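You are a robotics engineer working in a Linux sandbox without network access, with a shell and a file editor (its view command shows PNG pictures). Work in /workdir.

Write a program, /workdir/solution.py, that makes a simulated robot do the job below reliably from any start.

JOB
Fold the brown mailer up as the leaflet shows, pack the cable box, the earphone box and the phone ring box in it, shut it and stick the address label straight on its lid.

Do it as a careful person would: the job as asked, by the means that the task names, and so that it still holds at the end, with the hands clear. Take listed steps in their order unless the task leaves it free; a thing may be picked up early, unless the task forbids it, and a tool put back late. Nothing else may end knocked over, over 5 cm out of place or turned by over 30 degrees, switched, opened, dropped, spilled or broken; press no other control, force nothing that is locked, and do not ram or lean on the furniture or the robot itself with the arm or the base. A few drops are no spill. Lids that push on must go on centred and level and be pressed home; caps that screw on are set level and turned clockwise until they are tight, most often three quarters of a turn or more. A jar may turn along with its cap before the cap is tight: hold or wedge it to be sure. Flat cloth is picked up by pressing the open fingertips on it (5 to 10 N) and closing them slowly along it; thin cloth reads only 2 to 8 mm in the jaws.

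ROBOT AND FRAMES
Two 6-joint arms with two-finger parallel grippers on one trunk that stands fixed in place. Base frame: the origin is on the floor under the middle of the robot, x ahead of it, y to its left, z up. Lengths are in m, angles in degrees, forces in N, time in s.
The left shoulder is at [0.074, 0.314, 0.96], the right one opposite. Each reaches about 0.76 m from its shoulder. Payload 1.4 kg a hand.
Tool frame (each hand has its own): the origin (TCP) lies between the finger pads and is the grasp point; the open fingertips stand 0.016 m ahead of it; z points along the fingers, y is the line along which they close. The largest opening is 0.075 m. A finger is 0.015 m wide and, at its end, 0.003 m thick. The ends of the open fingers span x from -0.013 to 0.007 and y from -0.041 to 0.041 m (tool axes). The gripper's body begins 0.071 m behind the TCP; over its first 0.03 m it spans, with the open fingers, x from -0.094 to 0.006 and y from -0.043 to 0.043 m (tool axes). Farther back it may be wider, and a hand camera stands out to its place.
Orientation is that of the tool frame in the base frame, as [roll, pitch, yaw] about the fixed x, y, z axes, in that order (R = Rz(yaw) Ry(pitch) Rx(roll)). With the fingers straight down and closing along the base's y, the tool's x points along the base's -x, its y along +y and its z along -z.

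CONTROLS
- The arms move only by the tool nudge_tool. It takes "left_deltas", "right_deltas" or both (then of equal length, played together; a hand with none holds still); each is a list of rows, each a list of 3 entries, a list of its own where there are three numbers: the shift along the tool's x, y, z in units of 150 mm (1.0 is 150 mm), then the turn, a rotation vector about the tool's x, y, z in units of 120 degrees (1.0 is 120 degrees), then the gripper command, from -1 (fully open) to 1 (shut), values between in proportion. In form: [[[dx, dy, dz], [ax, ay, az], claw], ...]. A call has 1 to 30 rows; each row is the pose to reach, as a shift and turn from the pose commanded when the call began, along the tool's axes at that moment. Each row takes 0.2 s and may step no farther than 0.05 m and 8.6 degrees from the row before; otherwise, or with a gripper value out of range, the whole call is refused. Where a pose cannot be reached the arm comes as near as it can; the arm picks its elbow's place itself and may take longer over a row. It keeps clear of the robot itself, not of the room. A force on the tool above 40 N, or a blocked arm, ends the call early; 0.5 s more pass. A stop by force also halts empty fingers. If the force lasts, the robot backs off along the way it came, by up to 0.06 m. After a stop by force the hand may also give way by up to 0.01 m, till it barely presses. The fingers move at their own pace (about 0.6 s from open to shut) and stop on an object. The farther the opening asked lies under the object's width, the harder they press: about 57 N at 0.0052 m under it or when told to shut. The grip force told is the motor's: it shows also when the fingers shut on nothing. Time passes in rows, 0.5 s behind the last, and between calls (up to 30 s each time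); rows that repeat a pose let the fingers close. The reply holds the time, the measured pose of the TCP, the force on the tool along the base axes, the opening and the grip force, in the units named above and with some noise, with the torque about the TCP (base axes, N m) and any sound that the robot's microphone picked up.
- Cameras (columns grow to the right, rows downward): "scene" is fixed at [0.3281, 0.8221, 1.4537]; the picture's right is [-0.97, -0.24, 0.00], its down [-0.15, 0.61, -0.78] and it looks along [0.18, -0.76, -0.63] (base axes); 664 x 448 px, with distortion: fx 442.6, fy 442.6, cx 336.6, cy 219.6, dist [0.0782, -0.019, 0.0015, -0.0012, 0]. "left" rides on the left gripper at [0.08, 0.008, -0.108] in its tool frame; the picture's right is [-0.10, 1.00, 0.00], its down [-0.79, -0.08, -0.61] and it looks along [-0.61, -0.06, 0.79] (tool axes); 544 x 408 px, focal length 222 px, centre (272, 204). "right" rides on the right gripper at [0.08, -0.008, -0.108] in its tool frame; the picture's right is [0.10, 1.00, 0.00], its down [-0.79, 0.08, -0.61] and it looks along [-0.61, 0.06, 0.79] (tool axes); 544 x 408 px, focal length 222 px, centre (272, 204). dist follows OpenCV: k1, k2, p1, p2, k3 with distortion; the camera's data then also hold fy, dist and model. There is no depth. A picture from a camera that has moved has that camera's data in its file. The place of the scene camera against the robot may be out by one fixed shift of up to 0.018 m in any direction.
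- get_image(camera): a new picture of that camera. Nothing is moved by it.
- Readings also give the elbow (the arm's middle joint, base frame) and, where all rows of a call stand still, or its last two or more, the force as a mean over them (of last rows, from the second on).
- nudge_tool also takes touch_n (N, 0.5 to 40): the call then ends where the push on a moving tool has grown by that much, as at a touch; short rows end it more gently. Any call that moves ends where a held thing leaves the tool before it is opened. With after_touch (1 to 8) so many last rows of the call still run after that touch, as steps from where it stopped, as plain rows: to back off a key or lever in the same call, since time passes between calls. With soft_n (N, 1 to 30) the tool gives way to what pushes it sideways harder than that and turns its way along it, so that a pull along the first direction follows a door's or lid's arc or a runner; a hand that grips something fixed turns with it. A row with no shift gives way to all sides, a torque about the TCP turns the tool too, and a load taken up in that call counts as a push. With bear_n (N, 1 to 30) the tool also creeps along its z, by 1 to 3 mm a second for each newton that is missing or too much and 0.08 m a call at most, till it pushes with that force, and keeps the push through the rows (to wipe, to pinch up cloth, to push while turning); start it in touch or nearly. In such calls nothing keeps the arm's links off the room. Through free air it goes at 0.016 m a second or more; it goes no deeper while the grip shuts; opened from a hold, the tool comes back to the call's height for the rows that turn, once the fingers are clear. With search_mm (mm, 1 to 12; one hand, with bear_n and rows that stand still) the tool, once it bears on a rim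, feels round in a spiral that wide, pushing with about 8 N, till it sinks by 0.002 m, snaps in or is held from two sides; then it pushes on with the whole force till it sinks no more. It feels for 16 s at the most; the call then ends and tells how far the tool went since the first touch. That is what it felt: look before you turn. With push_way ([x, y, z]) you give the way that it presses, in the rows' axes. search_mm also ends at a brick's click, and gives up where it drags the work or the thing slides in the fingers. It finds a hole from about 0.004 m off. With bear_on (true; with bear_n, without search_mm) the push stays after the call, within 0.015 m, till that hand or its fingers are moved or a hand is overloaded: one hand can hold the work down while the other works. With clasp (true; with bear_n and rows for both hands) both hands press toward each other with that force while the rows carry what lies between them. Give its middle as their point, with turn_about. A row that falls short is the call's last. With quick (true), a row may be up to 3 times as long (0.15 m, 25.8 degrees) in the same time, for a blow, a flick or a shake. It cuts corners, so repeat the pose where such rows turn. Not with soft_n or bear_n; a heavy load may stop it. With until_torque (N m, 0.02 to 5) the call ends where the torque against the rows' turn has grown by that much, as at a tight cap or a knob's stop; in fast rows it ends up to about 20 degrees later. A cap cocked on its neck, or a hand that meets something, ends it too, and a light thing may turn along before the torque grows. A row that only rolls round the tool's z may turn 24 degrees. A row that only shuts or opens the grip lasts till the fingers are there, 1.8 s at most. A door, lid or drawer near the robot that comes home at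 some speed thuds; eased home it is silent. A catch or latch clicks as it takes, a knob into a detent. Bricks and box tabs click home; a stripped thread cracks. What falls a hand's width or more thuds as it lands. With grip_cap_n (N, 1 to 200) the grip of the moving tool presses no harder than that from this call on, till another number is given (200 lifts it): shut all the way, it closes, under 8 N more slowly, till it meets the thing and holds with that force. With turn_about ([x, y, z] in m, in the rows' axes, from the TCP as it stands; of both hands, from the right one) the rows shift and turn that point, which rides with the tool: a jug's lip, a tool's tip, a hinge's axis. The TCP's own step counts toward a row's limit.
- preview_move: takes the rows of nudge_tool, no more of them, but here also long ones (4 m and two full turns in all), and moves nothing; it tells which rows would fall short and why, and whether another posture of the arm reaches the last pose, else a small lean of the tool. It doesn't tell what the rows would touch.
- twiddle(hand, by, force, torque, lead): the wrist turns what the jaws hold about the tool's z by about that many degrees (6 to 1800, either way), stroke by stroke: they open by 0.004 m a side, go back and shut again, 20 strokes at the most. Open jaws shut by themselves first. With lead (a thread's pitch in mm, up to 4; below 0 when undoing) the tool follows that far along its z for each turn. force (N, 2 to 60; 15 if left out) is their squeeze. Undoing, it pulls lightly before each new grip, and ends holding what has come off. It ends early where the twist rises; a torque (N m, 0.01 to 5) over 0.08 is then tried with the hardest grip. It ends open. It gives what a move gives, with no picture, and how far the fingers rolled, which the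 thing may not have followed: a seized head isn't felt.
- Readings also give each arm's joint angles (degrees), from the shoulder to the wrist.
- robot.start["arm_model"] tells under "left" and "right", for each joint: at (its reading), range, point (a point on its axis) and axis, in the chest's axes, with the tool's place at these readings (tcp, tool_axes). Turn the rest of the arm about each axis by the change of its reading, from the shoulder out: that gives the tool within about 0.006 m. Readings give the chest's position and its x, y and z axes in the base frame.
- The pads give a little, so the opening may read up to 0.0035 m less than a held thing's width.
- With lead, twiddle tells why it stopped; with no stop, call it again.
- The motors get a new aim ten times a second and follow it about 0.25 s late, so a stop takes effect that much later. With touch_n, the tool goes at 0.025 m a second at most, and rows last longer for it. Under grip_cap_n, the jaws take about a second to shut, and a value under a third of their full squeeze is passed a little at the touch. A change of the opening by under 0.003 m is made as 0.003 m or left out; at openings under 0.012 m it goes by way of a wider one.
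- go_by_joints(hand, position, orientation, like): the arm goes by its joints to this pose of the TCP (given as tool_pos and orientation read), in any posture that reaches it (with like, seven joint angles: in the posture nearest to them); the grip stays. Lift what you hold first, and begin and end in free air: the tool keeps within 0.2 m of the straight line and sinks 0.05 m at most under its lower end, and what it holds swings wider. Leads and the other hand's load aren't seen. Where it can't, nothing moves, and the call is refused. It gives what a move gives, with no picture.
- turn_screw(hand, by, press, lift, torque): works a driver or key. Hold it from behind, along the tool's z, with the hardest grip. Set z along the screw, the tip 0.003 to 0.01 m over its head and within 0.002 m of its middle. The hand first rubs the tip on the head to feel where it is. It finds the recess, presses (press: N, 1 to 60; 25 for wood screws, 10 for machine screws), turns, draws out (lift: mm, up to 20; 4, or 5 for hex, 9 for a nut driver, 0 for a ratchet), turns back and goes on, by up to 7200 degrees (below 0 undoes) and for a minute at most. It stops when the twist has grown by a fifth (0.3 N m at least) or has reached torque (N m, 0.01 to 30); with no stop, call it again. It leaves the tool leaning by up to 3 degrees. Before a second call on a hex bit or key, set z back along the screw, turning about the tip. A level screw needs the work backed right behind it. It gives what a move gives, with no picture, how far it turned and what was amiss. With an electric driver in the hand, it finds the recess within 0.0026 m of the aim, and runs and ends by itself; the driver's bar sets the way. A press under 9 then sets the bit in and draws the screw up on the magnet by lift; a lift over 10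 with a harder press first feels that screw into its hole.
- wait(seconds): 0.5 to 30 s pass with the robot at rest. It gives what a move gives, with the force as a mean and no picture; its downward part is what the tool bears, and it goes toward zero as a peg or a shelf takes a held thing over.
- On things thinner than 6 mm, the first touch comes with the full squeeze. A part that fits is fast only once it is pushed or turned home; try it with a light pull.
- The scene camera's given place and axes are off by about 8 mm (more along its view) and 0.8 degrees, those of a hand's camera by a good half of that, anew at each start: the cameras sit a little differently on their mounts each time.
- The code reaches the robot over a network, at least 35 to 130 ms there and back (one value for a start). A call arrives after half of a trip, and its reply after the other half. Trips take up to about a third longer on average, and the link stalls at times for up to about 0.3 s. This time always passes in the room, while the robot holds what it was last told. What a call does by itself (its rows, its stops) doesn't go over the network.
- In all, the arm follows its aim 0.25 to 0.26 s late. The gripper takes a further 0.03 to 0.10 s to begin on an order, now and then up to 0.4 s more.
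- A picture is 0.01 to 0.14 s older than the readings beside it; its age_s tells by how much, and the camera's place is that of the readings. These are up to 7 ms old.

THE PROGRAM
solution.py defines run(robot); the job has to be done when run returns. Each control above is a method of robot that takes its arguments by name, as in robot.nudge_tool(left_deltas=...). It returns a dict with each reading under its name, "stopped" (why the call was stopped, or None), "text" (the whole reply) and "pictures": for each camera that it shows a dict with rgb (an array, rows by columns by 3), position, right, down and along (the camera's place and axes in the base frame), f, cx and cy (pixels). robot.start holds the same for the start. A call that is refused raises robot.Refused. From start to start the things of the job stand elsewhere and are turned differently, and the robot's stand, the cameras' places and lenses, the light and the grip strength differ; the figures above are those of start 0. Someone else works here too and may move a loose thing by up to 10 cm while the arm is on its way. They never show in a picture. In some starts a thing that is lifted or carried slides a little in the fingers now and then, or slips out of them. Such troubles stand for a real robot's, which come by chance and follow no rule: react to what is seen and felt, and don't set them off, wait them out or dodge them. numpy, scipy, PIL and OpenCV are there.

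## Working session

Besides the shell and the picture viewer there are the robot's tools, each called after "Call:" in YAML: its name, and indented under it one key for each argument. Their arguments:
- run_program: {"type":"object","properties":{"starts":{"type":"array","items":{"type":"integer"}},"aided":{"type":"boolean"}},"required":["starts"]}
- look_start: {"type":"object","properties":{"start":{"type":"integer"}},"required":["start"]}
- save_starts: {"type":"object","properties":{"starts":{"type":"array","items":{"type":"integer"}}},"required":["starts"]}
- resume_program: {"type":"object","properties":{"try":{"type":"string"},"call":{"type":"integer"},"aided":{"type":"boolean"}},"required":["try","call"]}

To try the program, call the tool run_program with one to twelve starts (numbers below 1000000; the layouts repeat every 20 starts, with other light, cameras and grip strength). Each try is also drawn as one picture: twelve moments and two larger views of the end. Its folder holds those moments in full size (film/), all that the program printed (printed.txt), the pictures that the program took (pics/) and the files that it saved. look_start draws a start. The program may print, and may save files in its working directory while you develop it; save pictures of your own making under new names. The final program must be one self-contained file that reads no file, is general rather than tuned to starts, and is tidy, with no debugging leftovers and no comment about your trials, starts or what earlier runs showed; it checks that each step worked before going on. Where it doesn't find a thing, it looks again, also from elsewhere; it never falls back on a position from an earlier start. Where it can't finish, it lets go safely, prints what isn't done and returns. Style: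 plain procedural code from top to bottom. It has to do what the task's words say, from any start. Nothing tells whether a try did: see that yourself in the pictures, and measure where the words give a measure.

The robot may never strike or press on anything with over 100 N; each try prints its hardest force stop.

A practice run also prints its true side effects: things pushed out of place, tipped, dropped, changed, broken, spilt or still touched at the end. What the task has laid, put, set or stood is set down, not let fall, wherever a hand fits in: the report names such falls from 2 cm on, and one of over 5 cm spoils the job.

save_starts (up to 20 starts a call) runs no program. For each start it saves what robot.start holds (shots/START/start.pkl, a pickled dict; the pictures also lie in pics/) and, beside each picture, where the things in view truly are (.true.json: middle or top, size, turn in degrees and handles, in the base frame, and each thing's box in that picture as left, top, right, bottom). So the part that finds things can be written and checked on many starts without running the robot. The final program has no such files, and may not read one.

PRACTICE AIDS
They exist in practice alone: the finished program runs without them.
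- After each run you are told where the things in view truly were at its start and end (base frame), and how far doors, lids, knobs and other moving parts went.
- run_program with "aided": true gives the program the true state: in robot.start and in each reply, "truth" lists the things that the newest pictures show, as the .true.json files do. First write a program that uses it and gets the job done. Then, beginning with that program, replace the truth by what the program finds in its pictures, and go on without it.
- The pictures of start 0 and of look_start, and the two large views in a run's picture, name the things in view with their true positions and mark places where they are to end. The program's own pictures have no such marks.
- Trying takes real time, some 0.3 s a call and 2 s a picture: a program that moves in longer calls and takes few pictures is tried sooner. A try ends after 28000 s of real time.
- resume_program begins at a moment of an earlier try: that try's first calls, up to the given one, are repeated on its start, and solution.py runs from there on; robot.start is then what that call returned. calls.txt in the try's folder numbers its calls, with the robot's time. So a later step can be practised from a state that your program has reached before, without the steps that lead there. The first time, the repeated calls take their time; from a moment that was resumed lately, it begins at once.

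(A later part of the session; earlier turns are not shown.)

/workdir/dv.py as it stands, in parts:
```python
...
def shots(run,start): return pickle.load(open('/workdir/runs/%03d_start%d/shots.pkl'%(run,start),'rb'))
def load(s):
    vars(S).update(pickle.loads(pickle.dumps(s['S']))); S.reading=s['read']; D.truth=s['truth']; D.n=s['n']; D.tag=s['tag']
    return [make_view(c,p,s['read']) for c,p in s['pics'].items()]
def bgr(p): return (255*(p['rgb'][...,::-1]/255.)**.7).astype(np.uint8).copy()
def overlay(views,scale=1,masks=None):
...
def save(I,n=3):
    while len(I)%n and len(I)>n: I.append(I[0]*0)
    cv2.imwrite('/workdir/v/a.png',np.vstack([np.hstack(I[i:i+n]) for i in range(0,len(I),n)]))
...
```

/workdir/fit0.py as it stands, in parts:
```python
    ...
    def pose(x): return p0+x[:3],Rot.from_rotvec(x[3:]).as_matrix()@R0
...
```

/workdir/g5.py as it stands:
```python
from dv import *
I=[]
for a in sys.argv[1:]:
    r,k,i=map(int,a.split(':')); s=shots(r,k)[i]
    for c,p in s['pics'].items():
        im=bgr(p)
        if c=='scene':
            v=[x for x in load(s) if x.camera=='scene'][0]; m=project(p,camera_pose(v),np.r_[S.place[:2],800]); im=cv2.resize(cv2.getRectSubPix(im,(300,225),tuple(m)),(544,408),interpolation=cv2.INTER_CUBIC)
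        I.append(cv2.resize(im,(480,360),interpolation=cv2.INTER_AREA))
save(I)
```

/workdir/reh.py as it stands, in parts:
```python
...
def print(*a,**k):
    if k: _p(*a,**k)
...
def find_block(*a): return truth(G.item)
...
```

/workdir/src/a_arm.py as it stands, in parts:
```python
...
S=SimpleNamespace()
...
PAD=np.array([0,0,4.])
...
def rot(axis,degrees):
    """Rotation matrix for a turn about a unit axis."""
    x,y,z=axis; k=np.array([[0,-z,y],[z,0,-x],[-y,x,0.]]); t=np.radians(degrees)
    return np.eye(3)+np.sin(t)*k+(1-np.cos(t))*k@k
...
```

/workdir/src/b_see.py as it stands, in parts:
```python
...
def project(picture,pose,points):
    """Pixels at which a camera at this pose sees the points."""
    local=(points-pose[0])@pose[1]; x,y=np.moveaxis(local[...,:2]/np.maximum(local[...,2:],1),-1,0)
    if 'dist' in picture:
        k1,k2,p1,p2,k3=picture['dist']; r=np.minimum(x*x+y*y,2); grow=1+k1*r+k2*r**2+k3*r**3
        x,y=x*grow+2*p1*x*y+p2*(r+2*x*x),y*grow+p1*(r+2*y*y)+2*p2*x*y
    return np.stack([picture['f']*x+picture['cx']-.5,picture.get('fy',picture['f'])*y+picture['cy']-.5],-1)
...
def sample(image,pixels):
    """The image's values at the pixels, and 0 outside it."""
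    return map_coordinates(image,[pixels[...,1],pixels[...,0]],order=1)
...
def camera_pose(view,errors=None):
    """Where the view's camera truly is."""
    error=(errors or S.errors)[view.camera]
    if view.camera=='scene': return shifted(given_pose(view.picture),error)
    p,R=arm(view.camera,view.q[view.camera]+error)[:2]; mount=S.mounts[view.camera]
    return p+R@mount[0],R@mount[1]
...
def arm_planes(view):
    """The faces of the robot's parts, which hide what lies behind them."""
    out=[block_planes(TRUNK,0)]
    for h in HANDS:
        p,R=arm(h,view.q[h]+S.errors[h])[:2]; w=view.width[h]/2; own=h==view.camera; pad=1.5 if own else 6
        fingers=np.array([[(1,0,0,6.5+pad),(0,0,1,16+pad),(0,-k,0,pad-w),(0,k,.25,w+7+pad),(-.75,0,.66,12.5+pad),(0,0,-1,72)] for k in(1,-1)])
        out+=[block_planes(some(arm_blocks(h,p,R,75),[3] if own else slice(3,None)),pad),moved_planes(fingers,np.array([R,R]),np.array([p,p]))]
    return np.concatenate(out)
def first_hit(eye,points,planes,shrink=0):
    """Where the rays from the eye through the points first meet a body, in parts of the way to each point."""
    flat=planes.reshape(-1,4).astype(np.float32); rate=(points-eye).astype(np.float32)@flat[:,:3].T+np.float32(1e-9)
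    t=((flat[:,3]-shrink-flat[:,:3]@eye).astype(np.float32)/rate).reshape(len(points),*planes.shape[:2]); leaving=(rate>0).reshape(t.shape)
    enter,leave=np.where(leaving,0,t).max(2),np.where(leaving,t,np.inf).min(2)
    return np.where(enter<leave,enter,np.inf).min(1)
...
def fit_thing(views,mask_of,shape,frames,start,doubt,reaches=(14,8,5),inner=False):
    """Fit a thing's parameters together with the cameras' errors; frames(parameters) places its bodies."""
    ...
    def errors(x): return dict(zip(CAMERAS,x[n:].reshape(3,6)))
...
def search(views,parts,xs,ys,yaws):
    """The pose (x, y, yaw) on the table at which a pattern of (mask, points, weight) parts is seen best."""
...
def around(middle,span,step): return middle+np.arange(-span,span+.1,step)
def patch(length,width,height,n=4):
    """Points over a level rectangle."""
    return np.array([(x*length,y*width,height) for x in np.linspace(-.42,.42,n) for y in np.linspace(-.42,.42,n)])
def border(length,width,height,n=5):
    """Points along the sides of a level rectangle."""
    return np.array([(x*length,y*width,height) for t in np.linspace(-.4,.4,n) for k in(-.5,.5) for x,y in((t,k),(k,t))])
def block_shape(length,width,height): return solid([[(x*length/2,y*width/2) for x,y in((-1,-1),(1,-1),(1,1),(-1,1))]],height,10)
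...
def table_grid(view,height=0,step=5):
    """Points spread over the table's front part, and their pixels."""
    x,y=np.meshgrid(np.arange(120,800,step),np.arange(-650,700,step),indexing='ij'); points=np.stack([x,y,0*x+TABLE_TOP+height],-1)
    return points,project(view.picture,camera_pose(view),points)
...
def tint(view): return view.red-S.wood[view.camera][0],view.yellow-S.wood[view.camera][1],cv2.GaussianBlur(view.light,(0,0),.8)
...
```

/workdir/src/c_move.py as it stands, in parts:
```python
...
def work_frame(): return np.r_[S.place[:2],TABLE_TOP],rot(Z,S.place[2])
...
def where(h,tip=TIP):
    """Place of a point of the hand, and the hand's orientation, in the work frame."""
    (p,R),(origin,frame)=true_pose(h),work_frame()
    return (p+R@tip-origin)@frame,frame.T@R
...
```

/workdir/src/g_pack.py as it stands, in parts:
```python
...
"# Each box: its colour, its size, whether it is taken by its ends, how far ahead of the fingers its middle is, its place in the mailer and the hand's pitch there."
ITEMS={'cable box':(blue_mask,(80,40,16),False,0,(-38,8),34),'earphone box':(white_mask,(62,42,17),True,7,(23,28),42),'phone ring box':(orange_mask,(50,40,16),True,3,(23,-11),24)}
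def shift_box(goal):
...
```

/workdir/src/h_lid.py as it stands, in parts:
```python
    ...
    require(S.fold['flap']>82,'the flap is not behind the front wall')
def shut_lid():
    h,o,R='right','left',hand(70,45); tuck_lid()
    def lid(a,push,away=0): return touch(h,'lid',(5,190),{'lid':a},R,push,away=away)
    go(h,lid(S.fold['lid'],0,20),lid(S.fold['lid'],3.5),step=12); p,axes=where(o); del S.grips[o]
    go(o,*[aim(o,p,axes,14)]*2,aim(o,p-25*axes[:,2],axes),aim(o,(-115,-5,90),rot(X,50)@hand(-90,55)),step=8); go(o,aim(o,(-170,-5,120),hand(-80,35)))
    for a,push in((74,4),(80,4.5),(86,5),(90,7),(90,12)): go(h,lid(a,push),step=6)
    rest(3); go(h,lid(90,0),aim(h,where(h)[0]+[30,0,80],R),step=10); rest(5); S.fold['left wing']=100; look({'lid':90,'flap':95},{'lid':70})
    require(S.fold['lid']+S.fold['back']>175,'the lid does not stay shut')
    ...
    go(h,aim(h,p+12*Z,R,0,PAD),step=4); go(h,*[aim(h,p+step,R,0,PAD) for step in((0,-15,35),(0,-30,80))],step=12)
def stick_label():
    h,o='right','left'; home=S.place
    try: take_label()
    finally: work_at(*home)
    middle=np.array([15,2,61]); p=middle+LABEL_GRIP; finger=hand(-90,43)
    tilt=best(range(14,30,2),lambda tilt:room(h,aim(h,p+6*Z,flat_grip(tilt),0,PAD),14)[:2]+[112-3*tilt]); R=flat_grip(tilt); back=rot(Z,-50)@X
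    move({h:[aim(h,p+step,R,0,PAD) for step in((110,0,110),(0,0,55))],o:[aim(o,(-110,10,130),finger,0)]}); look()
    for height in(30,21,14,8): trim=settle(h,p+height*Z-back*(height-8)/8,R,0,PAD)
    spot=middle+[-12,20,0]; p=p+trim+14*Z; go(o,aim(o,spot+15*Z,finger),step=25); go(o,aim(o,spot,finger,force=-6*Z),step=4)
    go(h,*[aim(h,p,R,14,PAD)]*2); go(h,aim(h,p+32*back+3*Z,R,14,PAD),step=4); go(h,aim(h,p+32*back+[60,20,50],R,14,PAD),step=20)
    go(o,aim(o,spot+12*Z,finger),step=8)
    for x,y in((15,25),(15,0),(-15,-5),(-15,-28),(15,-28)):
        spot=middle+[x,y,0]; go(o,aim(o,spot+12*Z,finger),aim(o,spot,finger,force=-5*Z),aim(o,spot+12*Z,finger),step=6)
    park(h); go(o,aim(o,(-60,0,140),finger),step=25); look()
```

```bash
cd /workdir; awk '$1>=613 && $1<=710' runs/092_start4/trace.txt | cut -c1-110 | sed 's/  */ /g'; python3 g5.py 92:4:73 92:4:79 92:4:74 92:4:80
```

```text
613 checkpoint:1065 l [-297 -111 234] F[0 0 0] w39.6 r [ 359 -107 236] F[0 0 0] w0.0
615 hold_lid:860 l [-143 54 139] F[0 0 0] w49.6 r [ 359 -107 236] F[-1 0 0] w0.0
620 hold_lid:861 l [-63 53 105] F[-1 2 0] w49.6 r [ 359 -107 236] F[ 0 -1 -1] w0.0
622 hold_lid:861 l [-63 53 104] F[-1 0 1] w2.2 r [ 359 -106 237] F[0 0 0] w0.0
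624 fold_flap:880 l [-63 53 104] F[ 0 -1 0] w2.2 r [160 107 197] F[-1 -3 -1] w59.8
629 fold_flap:881 l [-63 53 104] F[0 1 1] w2.2 r [ 22 106 198] F[ 1 -2 -1] w59.8
631 fold_flap:881 l [-63 52 104] F[-1 -1 0] w2.2 r [ 24 76 191] F[-1 5 1] w59.5
633 swing:870 l [-64 53 104] F[-1 -6 1] w2.4 r [ 24 65 189] F[0 9 4] w59.2
635 swing:870 l [-64 52 104] F[-1 -5 1] w2.4 r [ 24 65 189] F[1 7 6] w59.2
637 swing:870 l [-64 52 104] F[-3 -3 1] w2.4 r [ 24 65 184] F[0 7 6] w59.2
639 swing:870 l [-64 51 104] F[-2 -3 0] w2.4 r [ 27 68 175] F[0 6 9] w59.2
641 swing:870 l [-64 51 104] F[-1 -4 2] w2.4 r [ 28 69 169] F[0 4 7] w59.2
643 swing:870 l [-63 50 104] F[-2 -2 0] w2.4 r [ 30 72 165] F[ 2 3 12] w59.2
645 swing:870 l [-62 50 104] F[-1 -3 1] w2.2 r [ 31 72 164] F[ 0 2 12] w59.4
647 swing:870 l [-62 50 104] F[-4 -2 3] w2.2 r [ 32 72 163] F[ 2 1 14] w59.4
649 swing:870 l [-60 46 104] F[-1 -1 2] w2.4 r [ 54 88 124] F[0 6 5] w59.4
650 fold_flap:881 l [-60 46 104] F[-2 -1 2] w2.4 r [ 54 88 123] F[2 4 5] w59.4
653 fold_flap:882 l [-60 42 104] F[ 1 -1 0] w2.2 r [ 23 69 204] F[ 0 -1 0] w59.8
655 fold_flap:882 l [-60 42 104] F[-1 -1 0] w2.2 r [161 78 196] F[-1 -3 -1] w59.8
661 back_away:970 l [-64 53 105] F[ 0 -2 0] w2.2 r [197 98 236] F[0 0 1] w73.8
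663 let_go:888 l [-144 54 142] F[ 2 -1 1] w40.4 r [197 98 236] F[ 0 0 -1] w73.8
665 back_away:970 l [-179 54 161] F[ 1 -1 0] w54.3 r [197 98 236] F[ 0 0 -1] w73.8
667 park:459 l [-301 -109 232] F[0 0 0] w54.3 r [357 -78 234] F[0 0 1] w73.8
672 hold_lid:860 l [-140 52 139] F[ 1 -2 0] w50.3 r [355 -84 236] F[0 0 1] w73.8
677 hold_lid:861 l [-61 51 102] F[-1 1 0] w50.3 r [354 -83 236] F[-1 1 -1] w73.8
679 hold_lid:861 l [-61 52 102] F[-1 1 1] w2.1 r [354 -83 236] F[0 0 0] w73.8
681 fold_flap:880 l [-61 52 102] F[-1 1 0] w2.1 r [160 107 196] F[ 0 -2 -1] w59.8
686 fold_flap:881 l [-59 53 102] F[0 0 0] w2.1 r [ 22 95 203] F[ 1 -2 0] w59.8
688 fold_flap:881 l [-59 53 102] F[-1 -2 0] w2.1 r [ 23 74 192] F[1 1 0] w59.5
690 swing:870 l [-60 54 101] F[ 0 -5 1] w2.2 r [ 23 60 186] F[0 4 3] w59.2
692 swing:870 l [-60 54 101] F[-1 -4 2] w2.2 r [ 24 55 181] F[0 4 5] w59.4
694 swing:870 l [-59 53 102] F[-2 -1 0] w2.2 r [ 25 48 168] F[0 2 5] w59.5
696 swing:870 l [-59 53 102] F[ 0 -2 0] w2.1 r [ 25 48 158] F[0 1 5] w59.7
698 swing:870 l [-58 52 102] F[-1 1 -1] w2.1 r [ 30 45 141] F[-1 0 3] w59.8
700 swing:870 l [-58 52 102] F[-1 1 0] w2.1 r [ 32 47 140] F[ 0 -1 2] w59.8
701 fold_flap:881 l [-58 52 102] F[ 0 1 -1] w2.1 r [ 32 47 140] F[ 0 -1 3] w59.8
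704 fold_flap:882 l [-59 53 102] F[ 0 -1 0] w2.1 r [ 21 68 205] F[ 0 -2 -2] w59.8
706 fold_flap:882 l [-59 53 102] F[0 0 0] w2.1 r [160 81 197] F[ 0 -1 0] w59.8
710 checkpoint:1065 l [-60 52 101] F[1 0 1] w2.1 r [158 83 197] F[-1 1 0] w59.8
```

View /workdir/v/a.png

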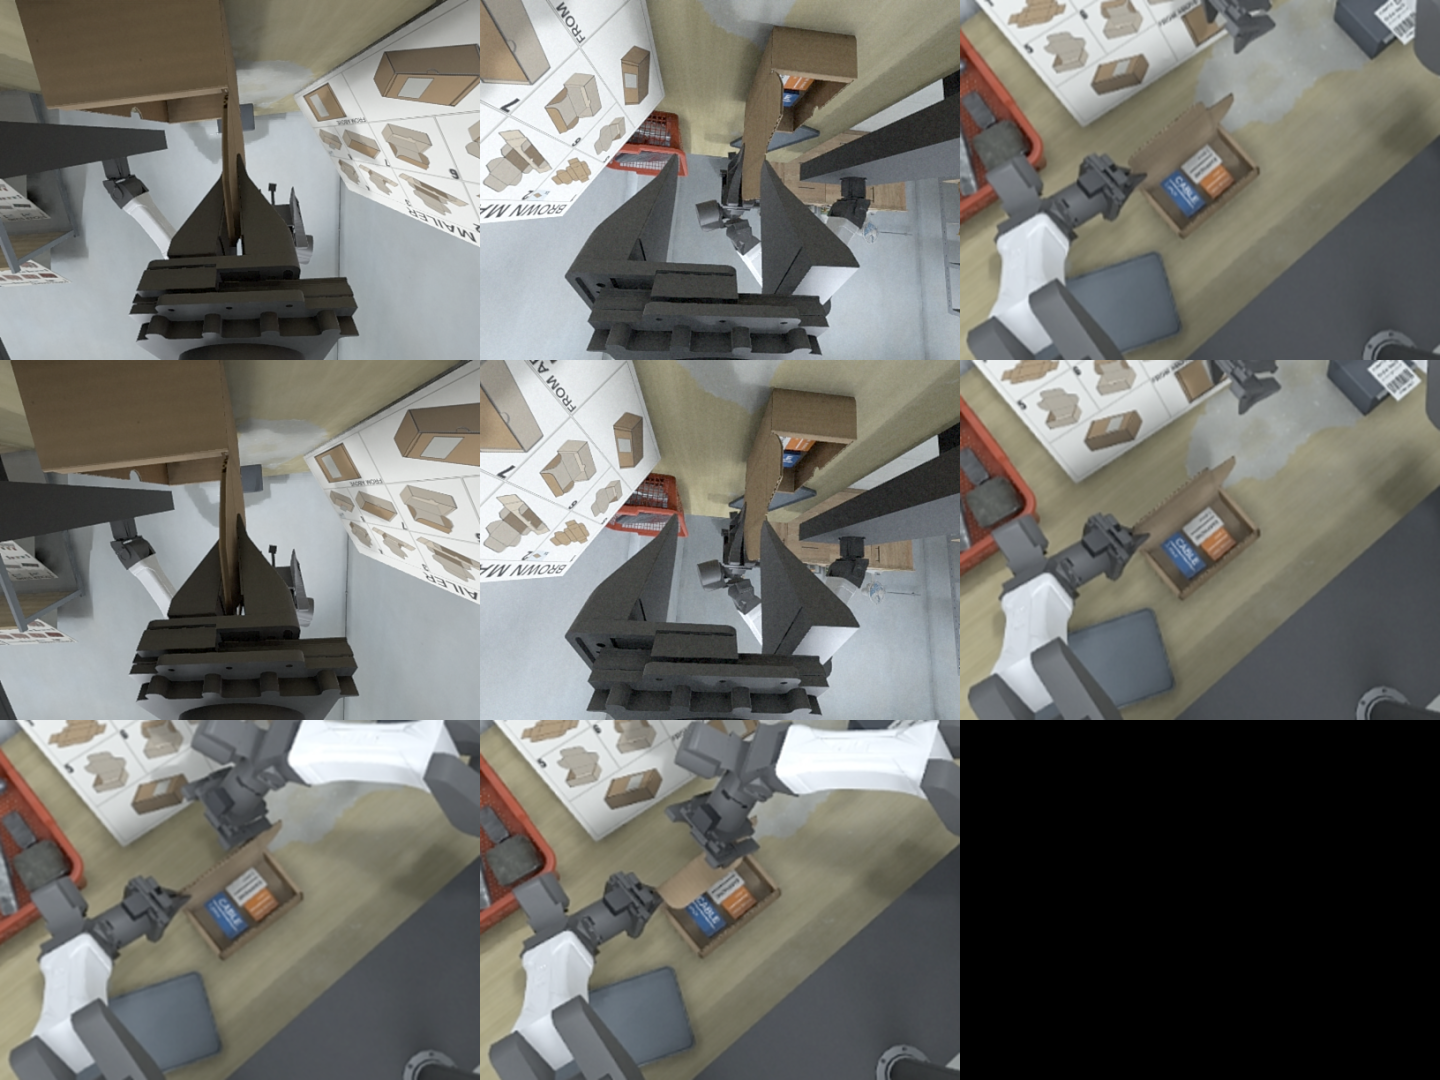

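```bash
cd /workdir; for s in 10 9 14; do grep "shut_lid\|tuck_lid:91[35]" runs/092_start$s/trace.txt | sed 's/  */ /g; s/shut_lid//' | tail -n +2| head -14 | tail -13| cut -c1-90; echo; done; grep -A8 "^== 19" runs/092_start10/log.txt | grep -o "flap=[0-9]*" | tr '\n' ' ';  grep -o "flap=[0-9]*" runs/092_start10/log.txt | tr '\n' ' '; grep -A12 "^== 15" runs/092_start9/log.txt | cut -c1-100 | grep "box [0-9]"
cat > t.py <<'E'
from dv import *
I=[]
for k,i,name in((12,62,'earphone box'),(12,65,'earphone box'),(9,58,'cable box')):
    s=shots(92,k)[i]; views=load(s); mask,size=ITEMS[name][:2]; t=s['truth'][name]; x,y=np.array(t['centre'][:2])*1000
    r=find_block(views,mask,size,4,around(x,45,9),around(y,45,9),range(0,180,15)); print(r.x,r.found,r.missed,t['centre'],t['yaw'],s['tag'])
    I+=overlay(views,.7)+overlay(views,.7,mask)
save(I,4)
E
python3 t.py
```

```text
772 tuck_lid:913 l [-55 7 85] F[ 0 -2 4] w5.3 r [ 2 -68 127] F[2 0 0] w0.0
774 tuck_lid:915 l [-54 5 85] F[1 0 4] w5.3 r [ 4 -60 101] F[0 0 1] w0.0
776 tuck_lid:915 l [-52 4 84] F[0 2 3] w5.3 r [ 6 -52 91] F[ 1 -2 0] w0.0
778 tuck_lid:915 l [-52 4 84] F[1 3 4] w5.3 r [ 10 -45 87] F[ 0 -4 0] w0.0
780 tuck_lid:915 l [-53 4 84] F[0 2 4] w5.3 r [ 9 -38 84] F[ 2 -5 3] w0.0
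782 tuck_lid:915 l [-56 7 83] F[1 4 4] w5.3 r [ 7 -33 83] F[ 2 -7 2] w0.0
784 tuck_lid:915 l [-57 6 81] F[1 6 3] w5.3 r [ 7 -33 78] F[ 1 -5 1] w0.0
786 tuck_lid:915 l [-56 3 77] F[0 7 3] w5.3 r [ 7 -34 75] F[ 0 -5 0] w0.0
788 tuck_lid:915 l [-57 1 74] F[-2 5 5] w5.3 r [ 7 -34 71] F[ 1 -5 -2] w0.0
790 tuck_lid:915 l [-57 1 72] F[0 4 6] w5.3 r [ 7 -35 68] F[ 0 -4 -2] w0.0
799 :921 l [-54 6 75] F[1 0 1] w5.3 r [ 8 -26 95] F[0 2 4] w0.0
801 :922 l [-113 -6 88] F[-1 -1 0] w14.3 r [ 10 -28 90] F[0 1 2] w0.0
803 :922 l [-170 -6 120] F[ 0 -1 0] w14.3 r [ 10 -28 90] F[0 1 0] w0.0

844 tuck_lid:913 l [-56 4 84] F[2 0 4] w4.8 r [ 2 -72 113] F[1 0 0] w0.0
846 tuck_lid:915 l [-56 3 84] F[3 0 4] w4.8 r [ 4 -64 98] F[ 0 -1 1] w0.0
848 tuck_lid:915 l [-55 2 83] F[2 2 5] w4.8 r [ 8 -54 89] F[ 0 -2 1] w0.0
850 tuck_lid:915 l [-54 1 83] F[1 3 5] w4.8 r [ 10 -46 85] F[ 1 -4 2] w0.0
852 tuck_lid:915 l [-55 2 83] F[0 3 5] w4.8 r [ 9 -42 83] F[ 2 -6 2] w0.0
854 tuck_lid:915 l [-57 4 82] F[0 5 3] w4.8 r [ 6 -37 80] F[ 2 -6 1] w0.0
856 tuck_lid:915 l [-57 4 79] F[-1 7 5] w4.8 r [ 5 -37 76] F[ 1 -6 0] w0.0
858 tuck_lid:915 l [-57 3 77] F[-1 5 6] w4.8 r [ 6 -37 72] F[ 2 -5 0] w0.0
860 tuck_lid:915 l [-57 0 73] F[-1 4 5] w4.8 r [ 6 -38 69] F[-1 -3 -2] w0.0
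862 tuck_lid:915 l [-57 -1 70] F[1 6 4] w4.8 r [ 7 -38 66] F[-1 -4 -3] w0.0
871 :921 l [-59 5 74] F[1 0 3] w4.8 r [ 9 -27 89] F[0 0 2] w0.0
873 :922 l [-114 -7 88] F[ 0 0 -2] w13.8 r [ 10 -28 87] F[-1 0 2] w0.0
875 :922 l [-170 -5 120] F[ 0 -2 0] w13.8 r [ 10 -29 87] F[0 1 2] w0.0

778 tuck_lid:913 l [-55 6 86] F[0 0 4] w5.0 r [ 2 -68 115] F[1 0 0] w0.0
780 tuck_lid:915 l [-54 5 86] F[1 0 4] w5.0 r [ 5 -61 101] F[-1 -2 0] w0.0
782 tuck_lid:915 l [-52 4 85] F[1 2 4] w5.0 r [ 8 -51 91] F[-1 -1 1] w0.0
784 tuck_lid:915 l [-52 3 85] F[2 3 4] w5.0 r [ 12 -42 84] F[-2 -2 0] w0.0
786 tuck_lid:915 l [-53 4 85] F[0 4 4] w5.0 r [ 10 -40 82] F[ 3 -5 3] w0.0
788 tuck_lid:915 l [-56 8 84] F[-1 5 2] w5.0 r [ 7 -34 80] F[ 3 -8 3] w0.0
790 tuck_lid:915 l [-57 7 81] F[1 6 4] w5.0 r [ 7 -34 78] F[ 0 -6 -1] w0.0
792 tuck_lid:915 l [-56 6 79] F[-1 4 3] w5.0 r [ 7 -33 75] F[ 3 -7 1] w0.0
794 tuck_lid:915 l [-56 4 76] F[1 5 4] w5.0 r [ 8 -34 70] F[ 1 -4 -2] w0.0
796 tuck_lid:915 l [-57 4 74] F[2 5 4] w5.0 r [ 8 -35 68] F[ 2 -5 -1] w0.0
805 :921 l [-56 8 74] F[-1 0 2] w5.0 r [ 7 -24 95] F[1 0 4] w0.0
807 :922 l [-114 -5 89] F[ 1 1 -1] w13.9 r [ 7 -25 94] F[0 1 2] w0.0
809 :922 l [-169 -5 121] F[ 0 -2 0] w13.9 r [ 7 -25 94] F[1 1 2] w0.0

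flap=125 flap=72 flap=72 flap=125 flap=72 flap=72 flap=78 flap=50 flap=105 flap=53 flap=53 flap=53 flap=53 flap=53   52 cable box 49/0 [391 190   4   4] e [-3 -4 -1] tilt 0 
  53 cable box 15/10 [372 190   4   4] e [-22  -4  -1] tilt 0 BAD
  56 cable box 0/24 [406 -41 -19   3] e [  12 -235  -24] tilt 0 BAD
  57 cable box 60/0 [391 190   4   5] e [-3 -4 -1] tilt 0 
  58 cable box 28/0 [392 191   4   4] e [-2 -3 -1] tilt 0 
  60 held cable box 16/0 [-0.4  1.4  1.2]
  62 cable box 14/14 [405 -41 -19   3] e [-2 -6 -1] tilt 0 BAD
[396.6 324.2 143.5   3.7] 18 29 [0.417, 0.317, 0.762] -37.0 locate<pick<pack
[396.6 323.9 145.7   5. ] 19 6 [0.417, 0.317, 0.762] -37.0 locate<pick<pack
[391.1 191.7   4.1   4.3] 28 0 [0.394, 0.194, 0.762] -175.0 pick<pack
```

View /workdir/v/a.png

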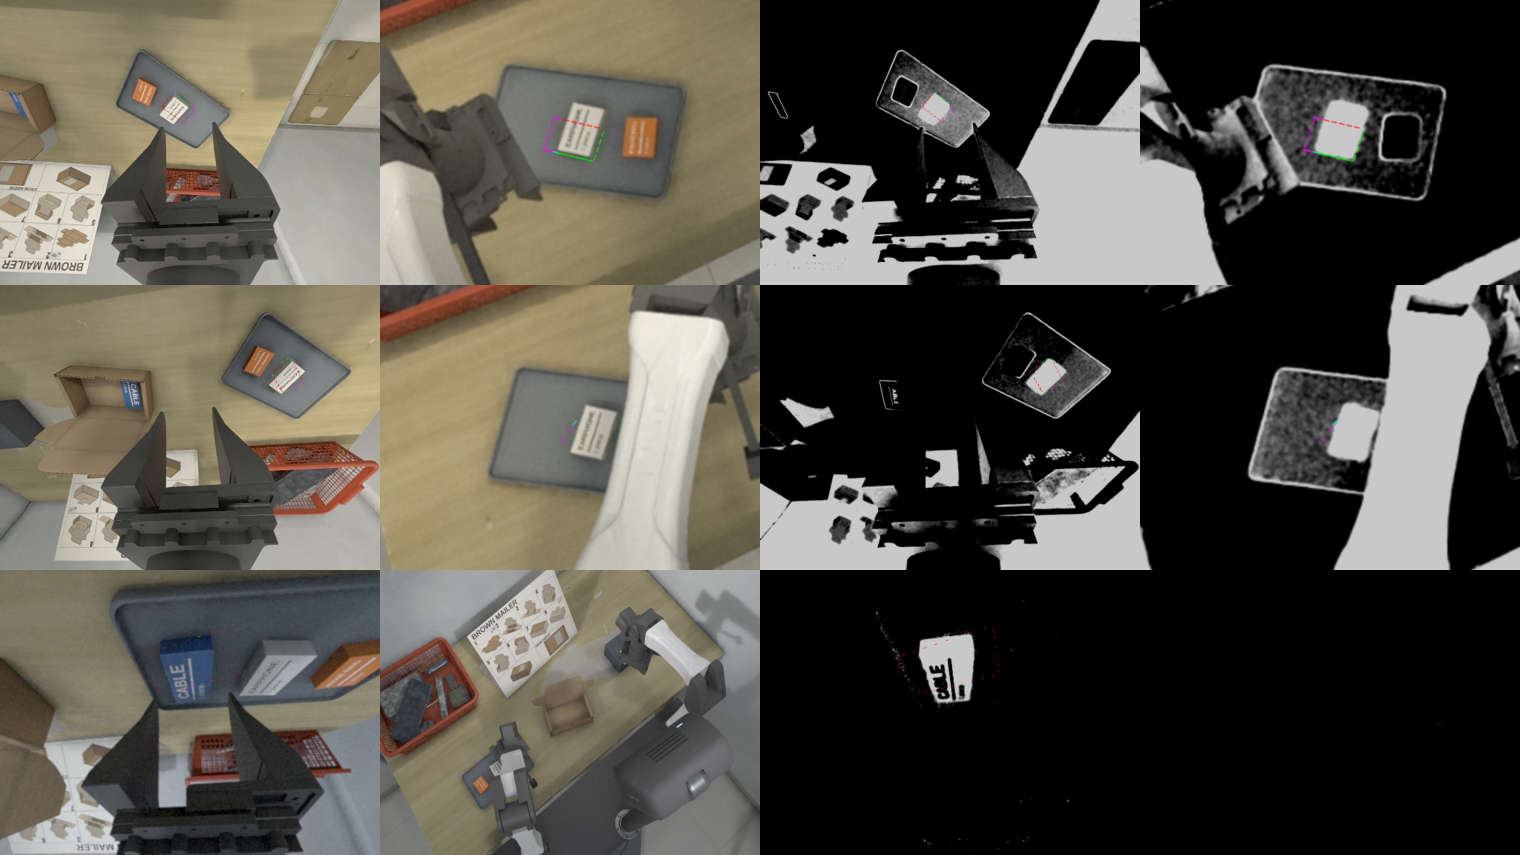

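```bash
cd /workdir; cat > t.py <<'E'
from dv import *
np.set_printoptions(precision=2)
for run,k in [(92,k) for k in (4,9,10,12,14,15,18)]+[(91,3)]:
    seen=set()
    for i,s in enumerate(shots(run,k)):
        t=s['truth'].get('earphone box')
        if not t or 'pick' not in s['tag'] or 'earphone box' not in s['S']['tried'] or 'phone ring box' in s['S']['tried'] or s['tag'] in seen: continue
        seen.add(s['tag']); views=load(s); c=np.array(t['centre'][:2])*1000
        r=find_block(views,white_mask,(62,42,17),4,around(c[0],18,9),around(c[1],18,9),[t['yaw']+90]); x=r.x
        for v in views:
            red,yel,li=tint(v); out=[]; pose=camera_pose(v,r.errors)
            tg=table_grid(v)[1]; wr,wy,wl=[sample(a,tg).ravel() for a in(red,yel,li)]; w=np.median(wl[(abs(wr)<.03)&(abs(wy)<.08)&(wl>3)])
            for P in(patch(56,36,21,7),border(90,62,4,9)):
                P=P@rot(Z,x[2]).T+[*x[:2],750]; ok=np.isinf(first_hit(pose[0],P,arm_planes(v))); px=project(v.picture,pose,P[ok])
                if len(px)>8: out+=['|',*['%.2f'%np.median(sample(a,px)) for a in(red+yel,li)]]
            if out: print(k,s['tag'][:4],v.camera[0],'wood %.2f'%w,*out,end='   ')
    print()
I=[]
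for i in (53,58):
    s=shots(92,9)[i]; views=load(s); I+=[bgr(views[0].picture)]; print(S.errors['left'],S.usual[:6],views[0].q['left'],views[0].picture.get('age_s'))
    name='cable box'; mask,size=ITEMS[name][:2]
    g=search(views,[(mask,patch(80,40,20),1),(mask,border(106,66,20),-.7)],around(391,108,9),around(190,108,9),range(0,180,15)); print(g)
    r=fit_thing(views,mask,block_shape(*size),standing,np.r_[g,4],[8,8,10,1.5],(14,10,6,4)); print(r.x,r.found,r.missed); I+=overlay(views,1,mask)[:1]
save(I,2)
E
python3 t.py
```

```text
4 loca l wood 4.76 | -0.34 5.23 | -0.51 4.44   4 loca s wood 4.65 | -0.35 5.14 | -0.54 4.29   4 pick l wood 4.91 | -0.35 4.72 | -0.53 4.24   
9 loca l wood 4.57 | -0.36 5.03 | -0.53 4.23   9 loca s wood 4.47 | -0.37 4.79 | -0.54 4.04   9 pick l wood 4.51 | -0.37 4.62 | -0.37 4.15   9 pick s wood 4.48 | -0.55 3.81   
10 loca l wood 4.71 | -0.36 5.16 | -0.53 4.36   10 loca s wood 4.53 | -0.37 4.81 | -0.54 4.15   10 pick l wood 4.64 | -0.36 4.86 | -0.47 4.27   10 pick s wood 4.50 | -0.54 4.01   
12 loca l wood 4.56 | -0.34 4.81 | -0.45 4.61   12 loca s wood 4.34 | -0.35 4.94 | -0.48 4.30   
14 loca l wood 4.63 | -0.37 5.25 | -0.52 4.43   14 loca s wood 4.41 | -0.37 5.00 | -0.54 4.18   14 pick l wood 4.70 | -0.35 4.75 | -0.36 4.45   
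15 loca l wood 4.77 | -0.35 5.18 | -0.49 4.43   15 loca s wood 4.69 | -0.38 4.95 | -0.55 4.28   15 pick l wood 4.81 | -0.35 5.03 | -0.52 4.39   15 pick s wood 4.70 | -0.56 4.14   
18 loca l wood 4.63 | -0.34 5.22 | -0.51 4.43   18 pick l wood 4.80 | -0.32 4.93 | -0.32 4.52   
3 loca l wood 4.77 | -0.37 5.04 | -0.54 4.25   3 loca s wood 4.66 | -0.40 4.82 | -0.56 4.03   3 pick l wood 4.81 | -0.36 4.94 | -0.36 4.52   3 pick s wood 4.65 | -0.38 4.65 | -0.55 3.94   
[ 0.68  0.11 -0.61  1.56  0.89  3.37] [ 0.53  0.24 -0.52  1.55  0.97  3.44] [ 22.32  13.17 139.    -4.07 103.69  19.07] 0.038
[373. 190.   0.]
[372.18 190.27   4.39   4.16] 15 10
[ 0.63  0.17 -0.57  1.51  0.88  3.38] [ 0.54  0.23 -0.53  1.54  0.95  3.43] [ 21.34  14.88 133.53   4.34 101.5   20.11] 0.04
[391. 190.   0.]
[391.74 191.24   3.89   4.34] 28 0
```

View /workdir/v/a.png

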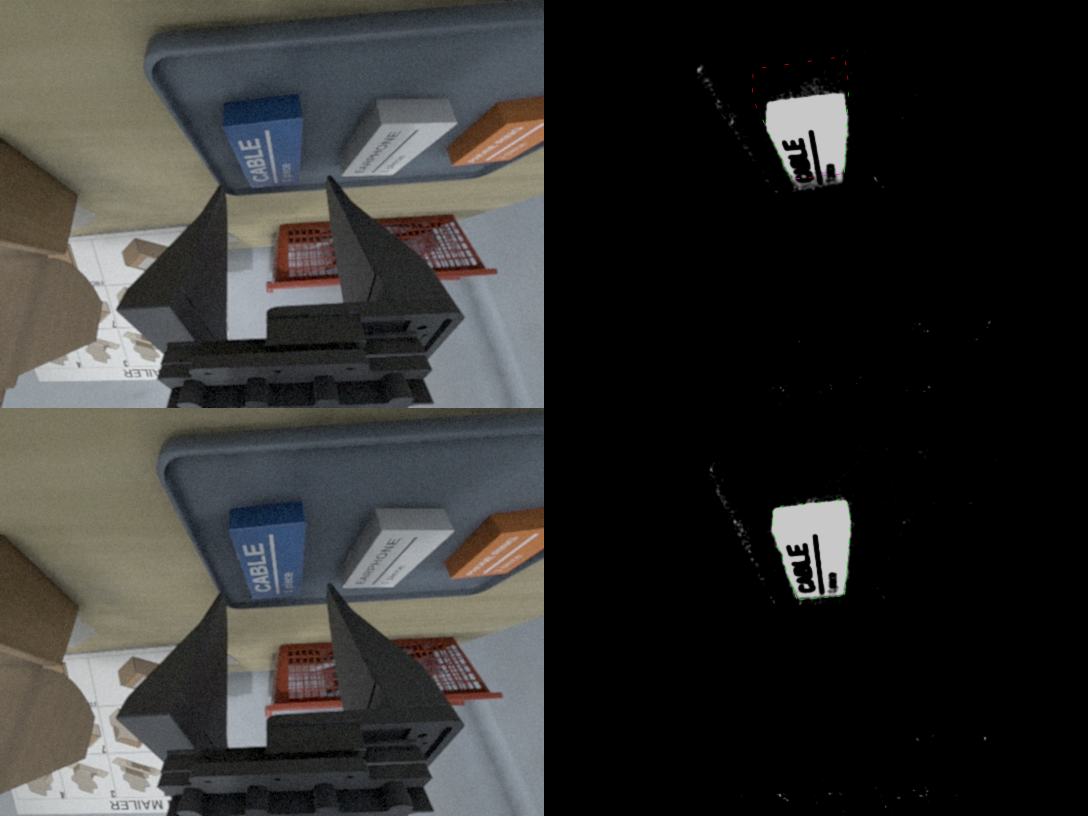

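```bash
cd /workdir; cat > t.py <<'E'
from dv import *
I=[]
for k in (4,9,14):
    for s in shots(92,k)[-3:]:
        views=load(s); t=s['truth']['address label']; b=s['truth'].get('lid'); 
        p,R=where('right',PAD); o,F=work_frame()
        print(k,s['tag'][:22],'label',t['centre'],t['yaw'],t.get('tilt'),t['t']-s['n'],'place',S.place,'in frame',((np.array(t['centre'])*1000-o)@F).round(),'hand',p.round(),np.degrees(np.arctan2(R[1,2],R[0,2])).round(1))
        if k==9 and len(views)==3: I+=[cv2.resize(bgr(v.picture),(480,360)) for v in views]
save(I)
E
python3 t.py; grep "stick_label" runs/092_start9/trace.txt | sed 's/  */ /g; s/stick_label//' | head -16| cut -c1-90
```

```text
4 take_label<stick_label label [0.361, -0.415, 0.825] -90.0 0 0 place [ 348.2 -423.1  -90.8] in frame [-8. 13. 75.] hand [ 37. -63. 150.] 129.2
4 look<stick_label label [0.399, 0.034, 0.852] -88.0 30 0 place [401.8  43.4 -95.3] in frame [ 10.  -2. 102.] hand [ 21. -28. 116.] 130.2
4 look<stick_label label [0.401, 0.037, 0.809] -88.0 3 0 place [401.4  43.3 -95.3] in frame [ 6.  0. 59.] hand [384. -96. 245.] -147.4
9 take_label<stick_label label [0.411, -0.415, 0.825] -90.0 0 0 place [ 391.3 -420.   -90.5] in frame [-5. 20. 75.] hand [ 34. -64. 150.] 130.1
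9 look<stick_label label [0.408, 0.03, 0.853] -92.0 30 0 place [404.5  46.2 -98.1] in frame [ 16.   6. 103.] hand [ 24. -28. 118.] 130.1
9 look<stick_label label [0.409, 0.035, 0.809] -92.0 3 0 place [404.3  45.6 -98.1] in frame [10.  6. 59.] hand [390. -80. 244.] -96.3
14 take_label<stick_label label [0.361, -0.365, 0.825] -90.0 0 0 place [ 367.7 -357.1  -87.9] in frame [ 8. -7. 75.] hand [ 33. -65. 149.] 129.5
14 look<stick_label label [0.413, 0.007, 0.852] -91.0 29 0 place [409.1  38.5 -94.6] in frame [ 31.   6. 102.] hand [ 23. -28. 117.] 130.2
14 look<stick_label label [0.415, 0.01, 0.809] -91.0 3 0 place [409.3  37.5 -94.8] in frame [27.  8. 59.] hand [ 376. -106.  245.] -155.1
918 :950 l [-112 10 130] F[0 0 0] w0.0 r [ 17 -19 113] F[1 0 1] w0.3
923 :951 l [-114 10 130] F[ 1 -1 0] w0.0 r [ 14 -17 87] F[-1 0 1] w0.3
925 :951 l [-114 10 130] F[0 0 0] w0.0 r [ 12 -18 87] F[ 0 1 -1] w0.3
927 :951 l [-114 10 130] F[-1 0 0] w0.0 r [ 12 -18 81] F[1 0 1] w0.3
929 :951 l [-114 10 130] F[0 0 0] w0.0 r [ 14 -19 76] F[0 0 1] w0.3
931 :951 l [-114 10 130] F[ 0 -1 0] w0.0 r [ 14 -19 72] F[-1 0 0] w0.3
933 :951 l [-114 10 130] F[-1 -1 -1] w0.0 r [ 15 -19 70] F[0 0 0] w0.3
935 :951 l [-114 10 130] F[0 0 0] w0.0 r [ 15 -20 65] F[1 0 0] w0.3
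937 :952 l [ 2 22 76] F[ 0 -2 1] w0.0 r [ 15 -19 66] F[ 0 -1 1] w0.3
939 :952 l [ 0 19 65] F[-1 0 9] w0.0 r [ 15 -19 65] F[0 1 0] w0.3
941 :953 l [-1 19 65] F[-1 -1 7] w0.0 r [ 15 -19 69] F[ 0 -1 0] w14.3
943 :953 l [-1 19 65] F[-2 0 8] w0.0 r [ 35 -44 71] F[ 0 0 -1] w14.3
945 :953 l [-1 19 65] F[-2 -1 7] w0.0 r [ 95 -24 120] F[-1 0 -1] w14.3
947 :954 l [ 1 20 70] F[0 1 0] w0.0 r [ 95 -23 120] F[0 0 0] w14.3
949 :956 l [29 28 71] F[ 0 0 -1] w0.0 r [ 95 -23 120] F[-1 0 -1] w14.3
951 :956 l [28 1 69] F[ 0 -1 0] w0.0 r [ 95 -23 120] F[-1 -1 0] w14.3
```

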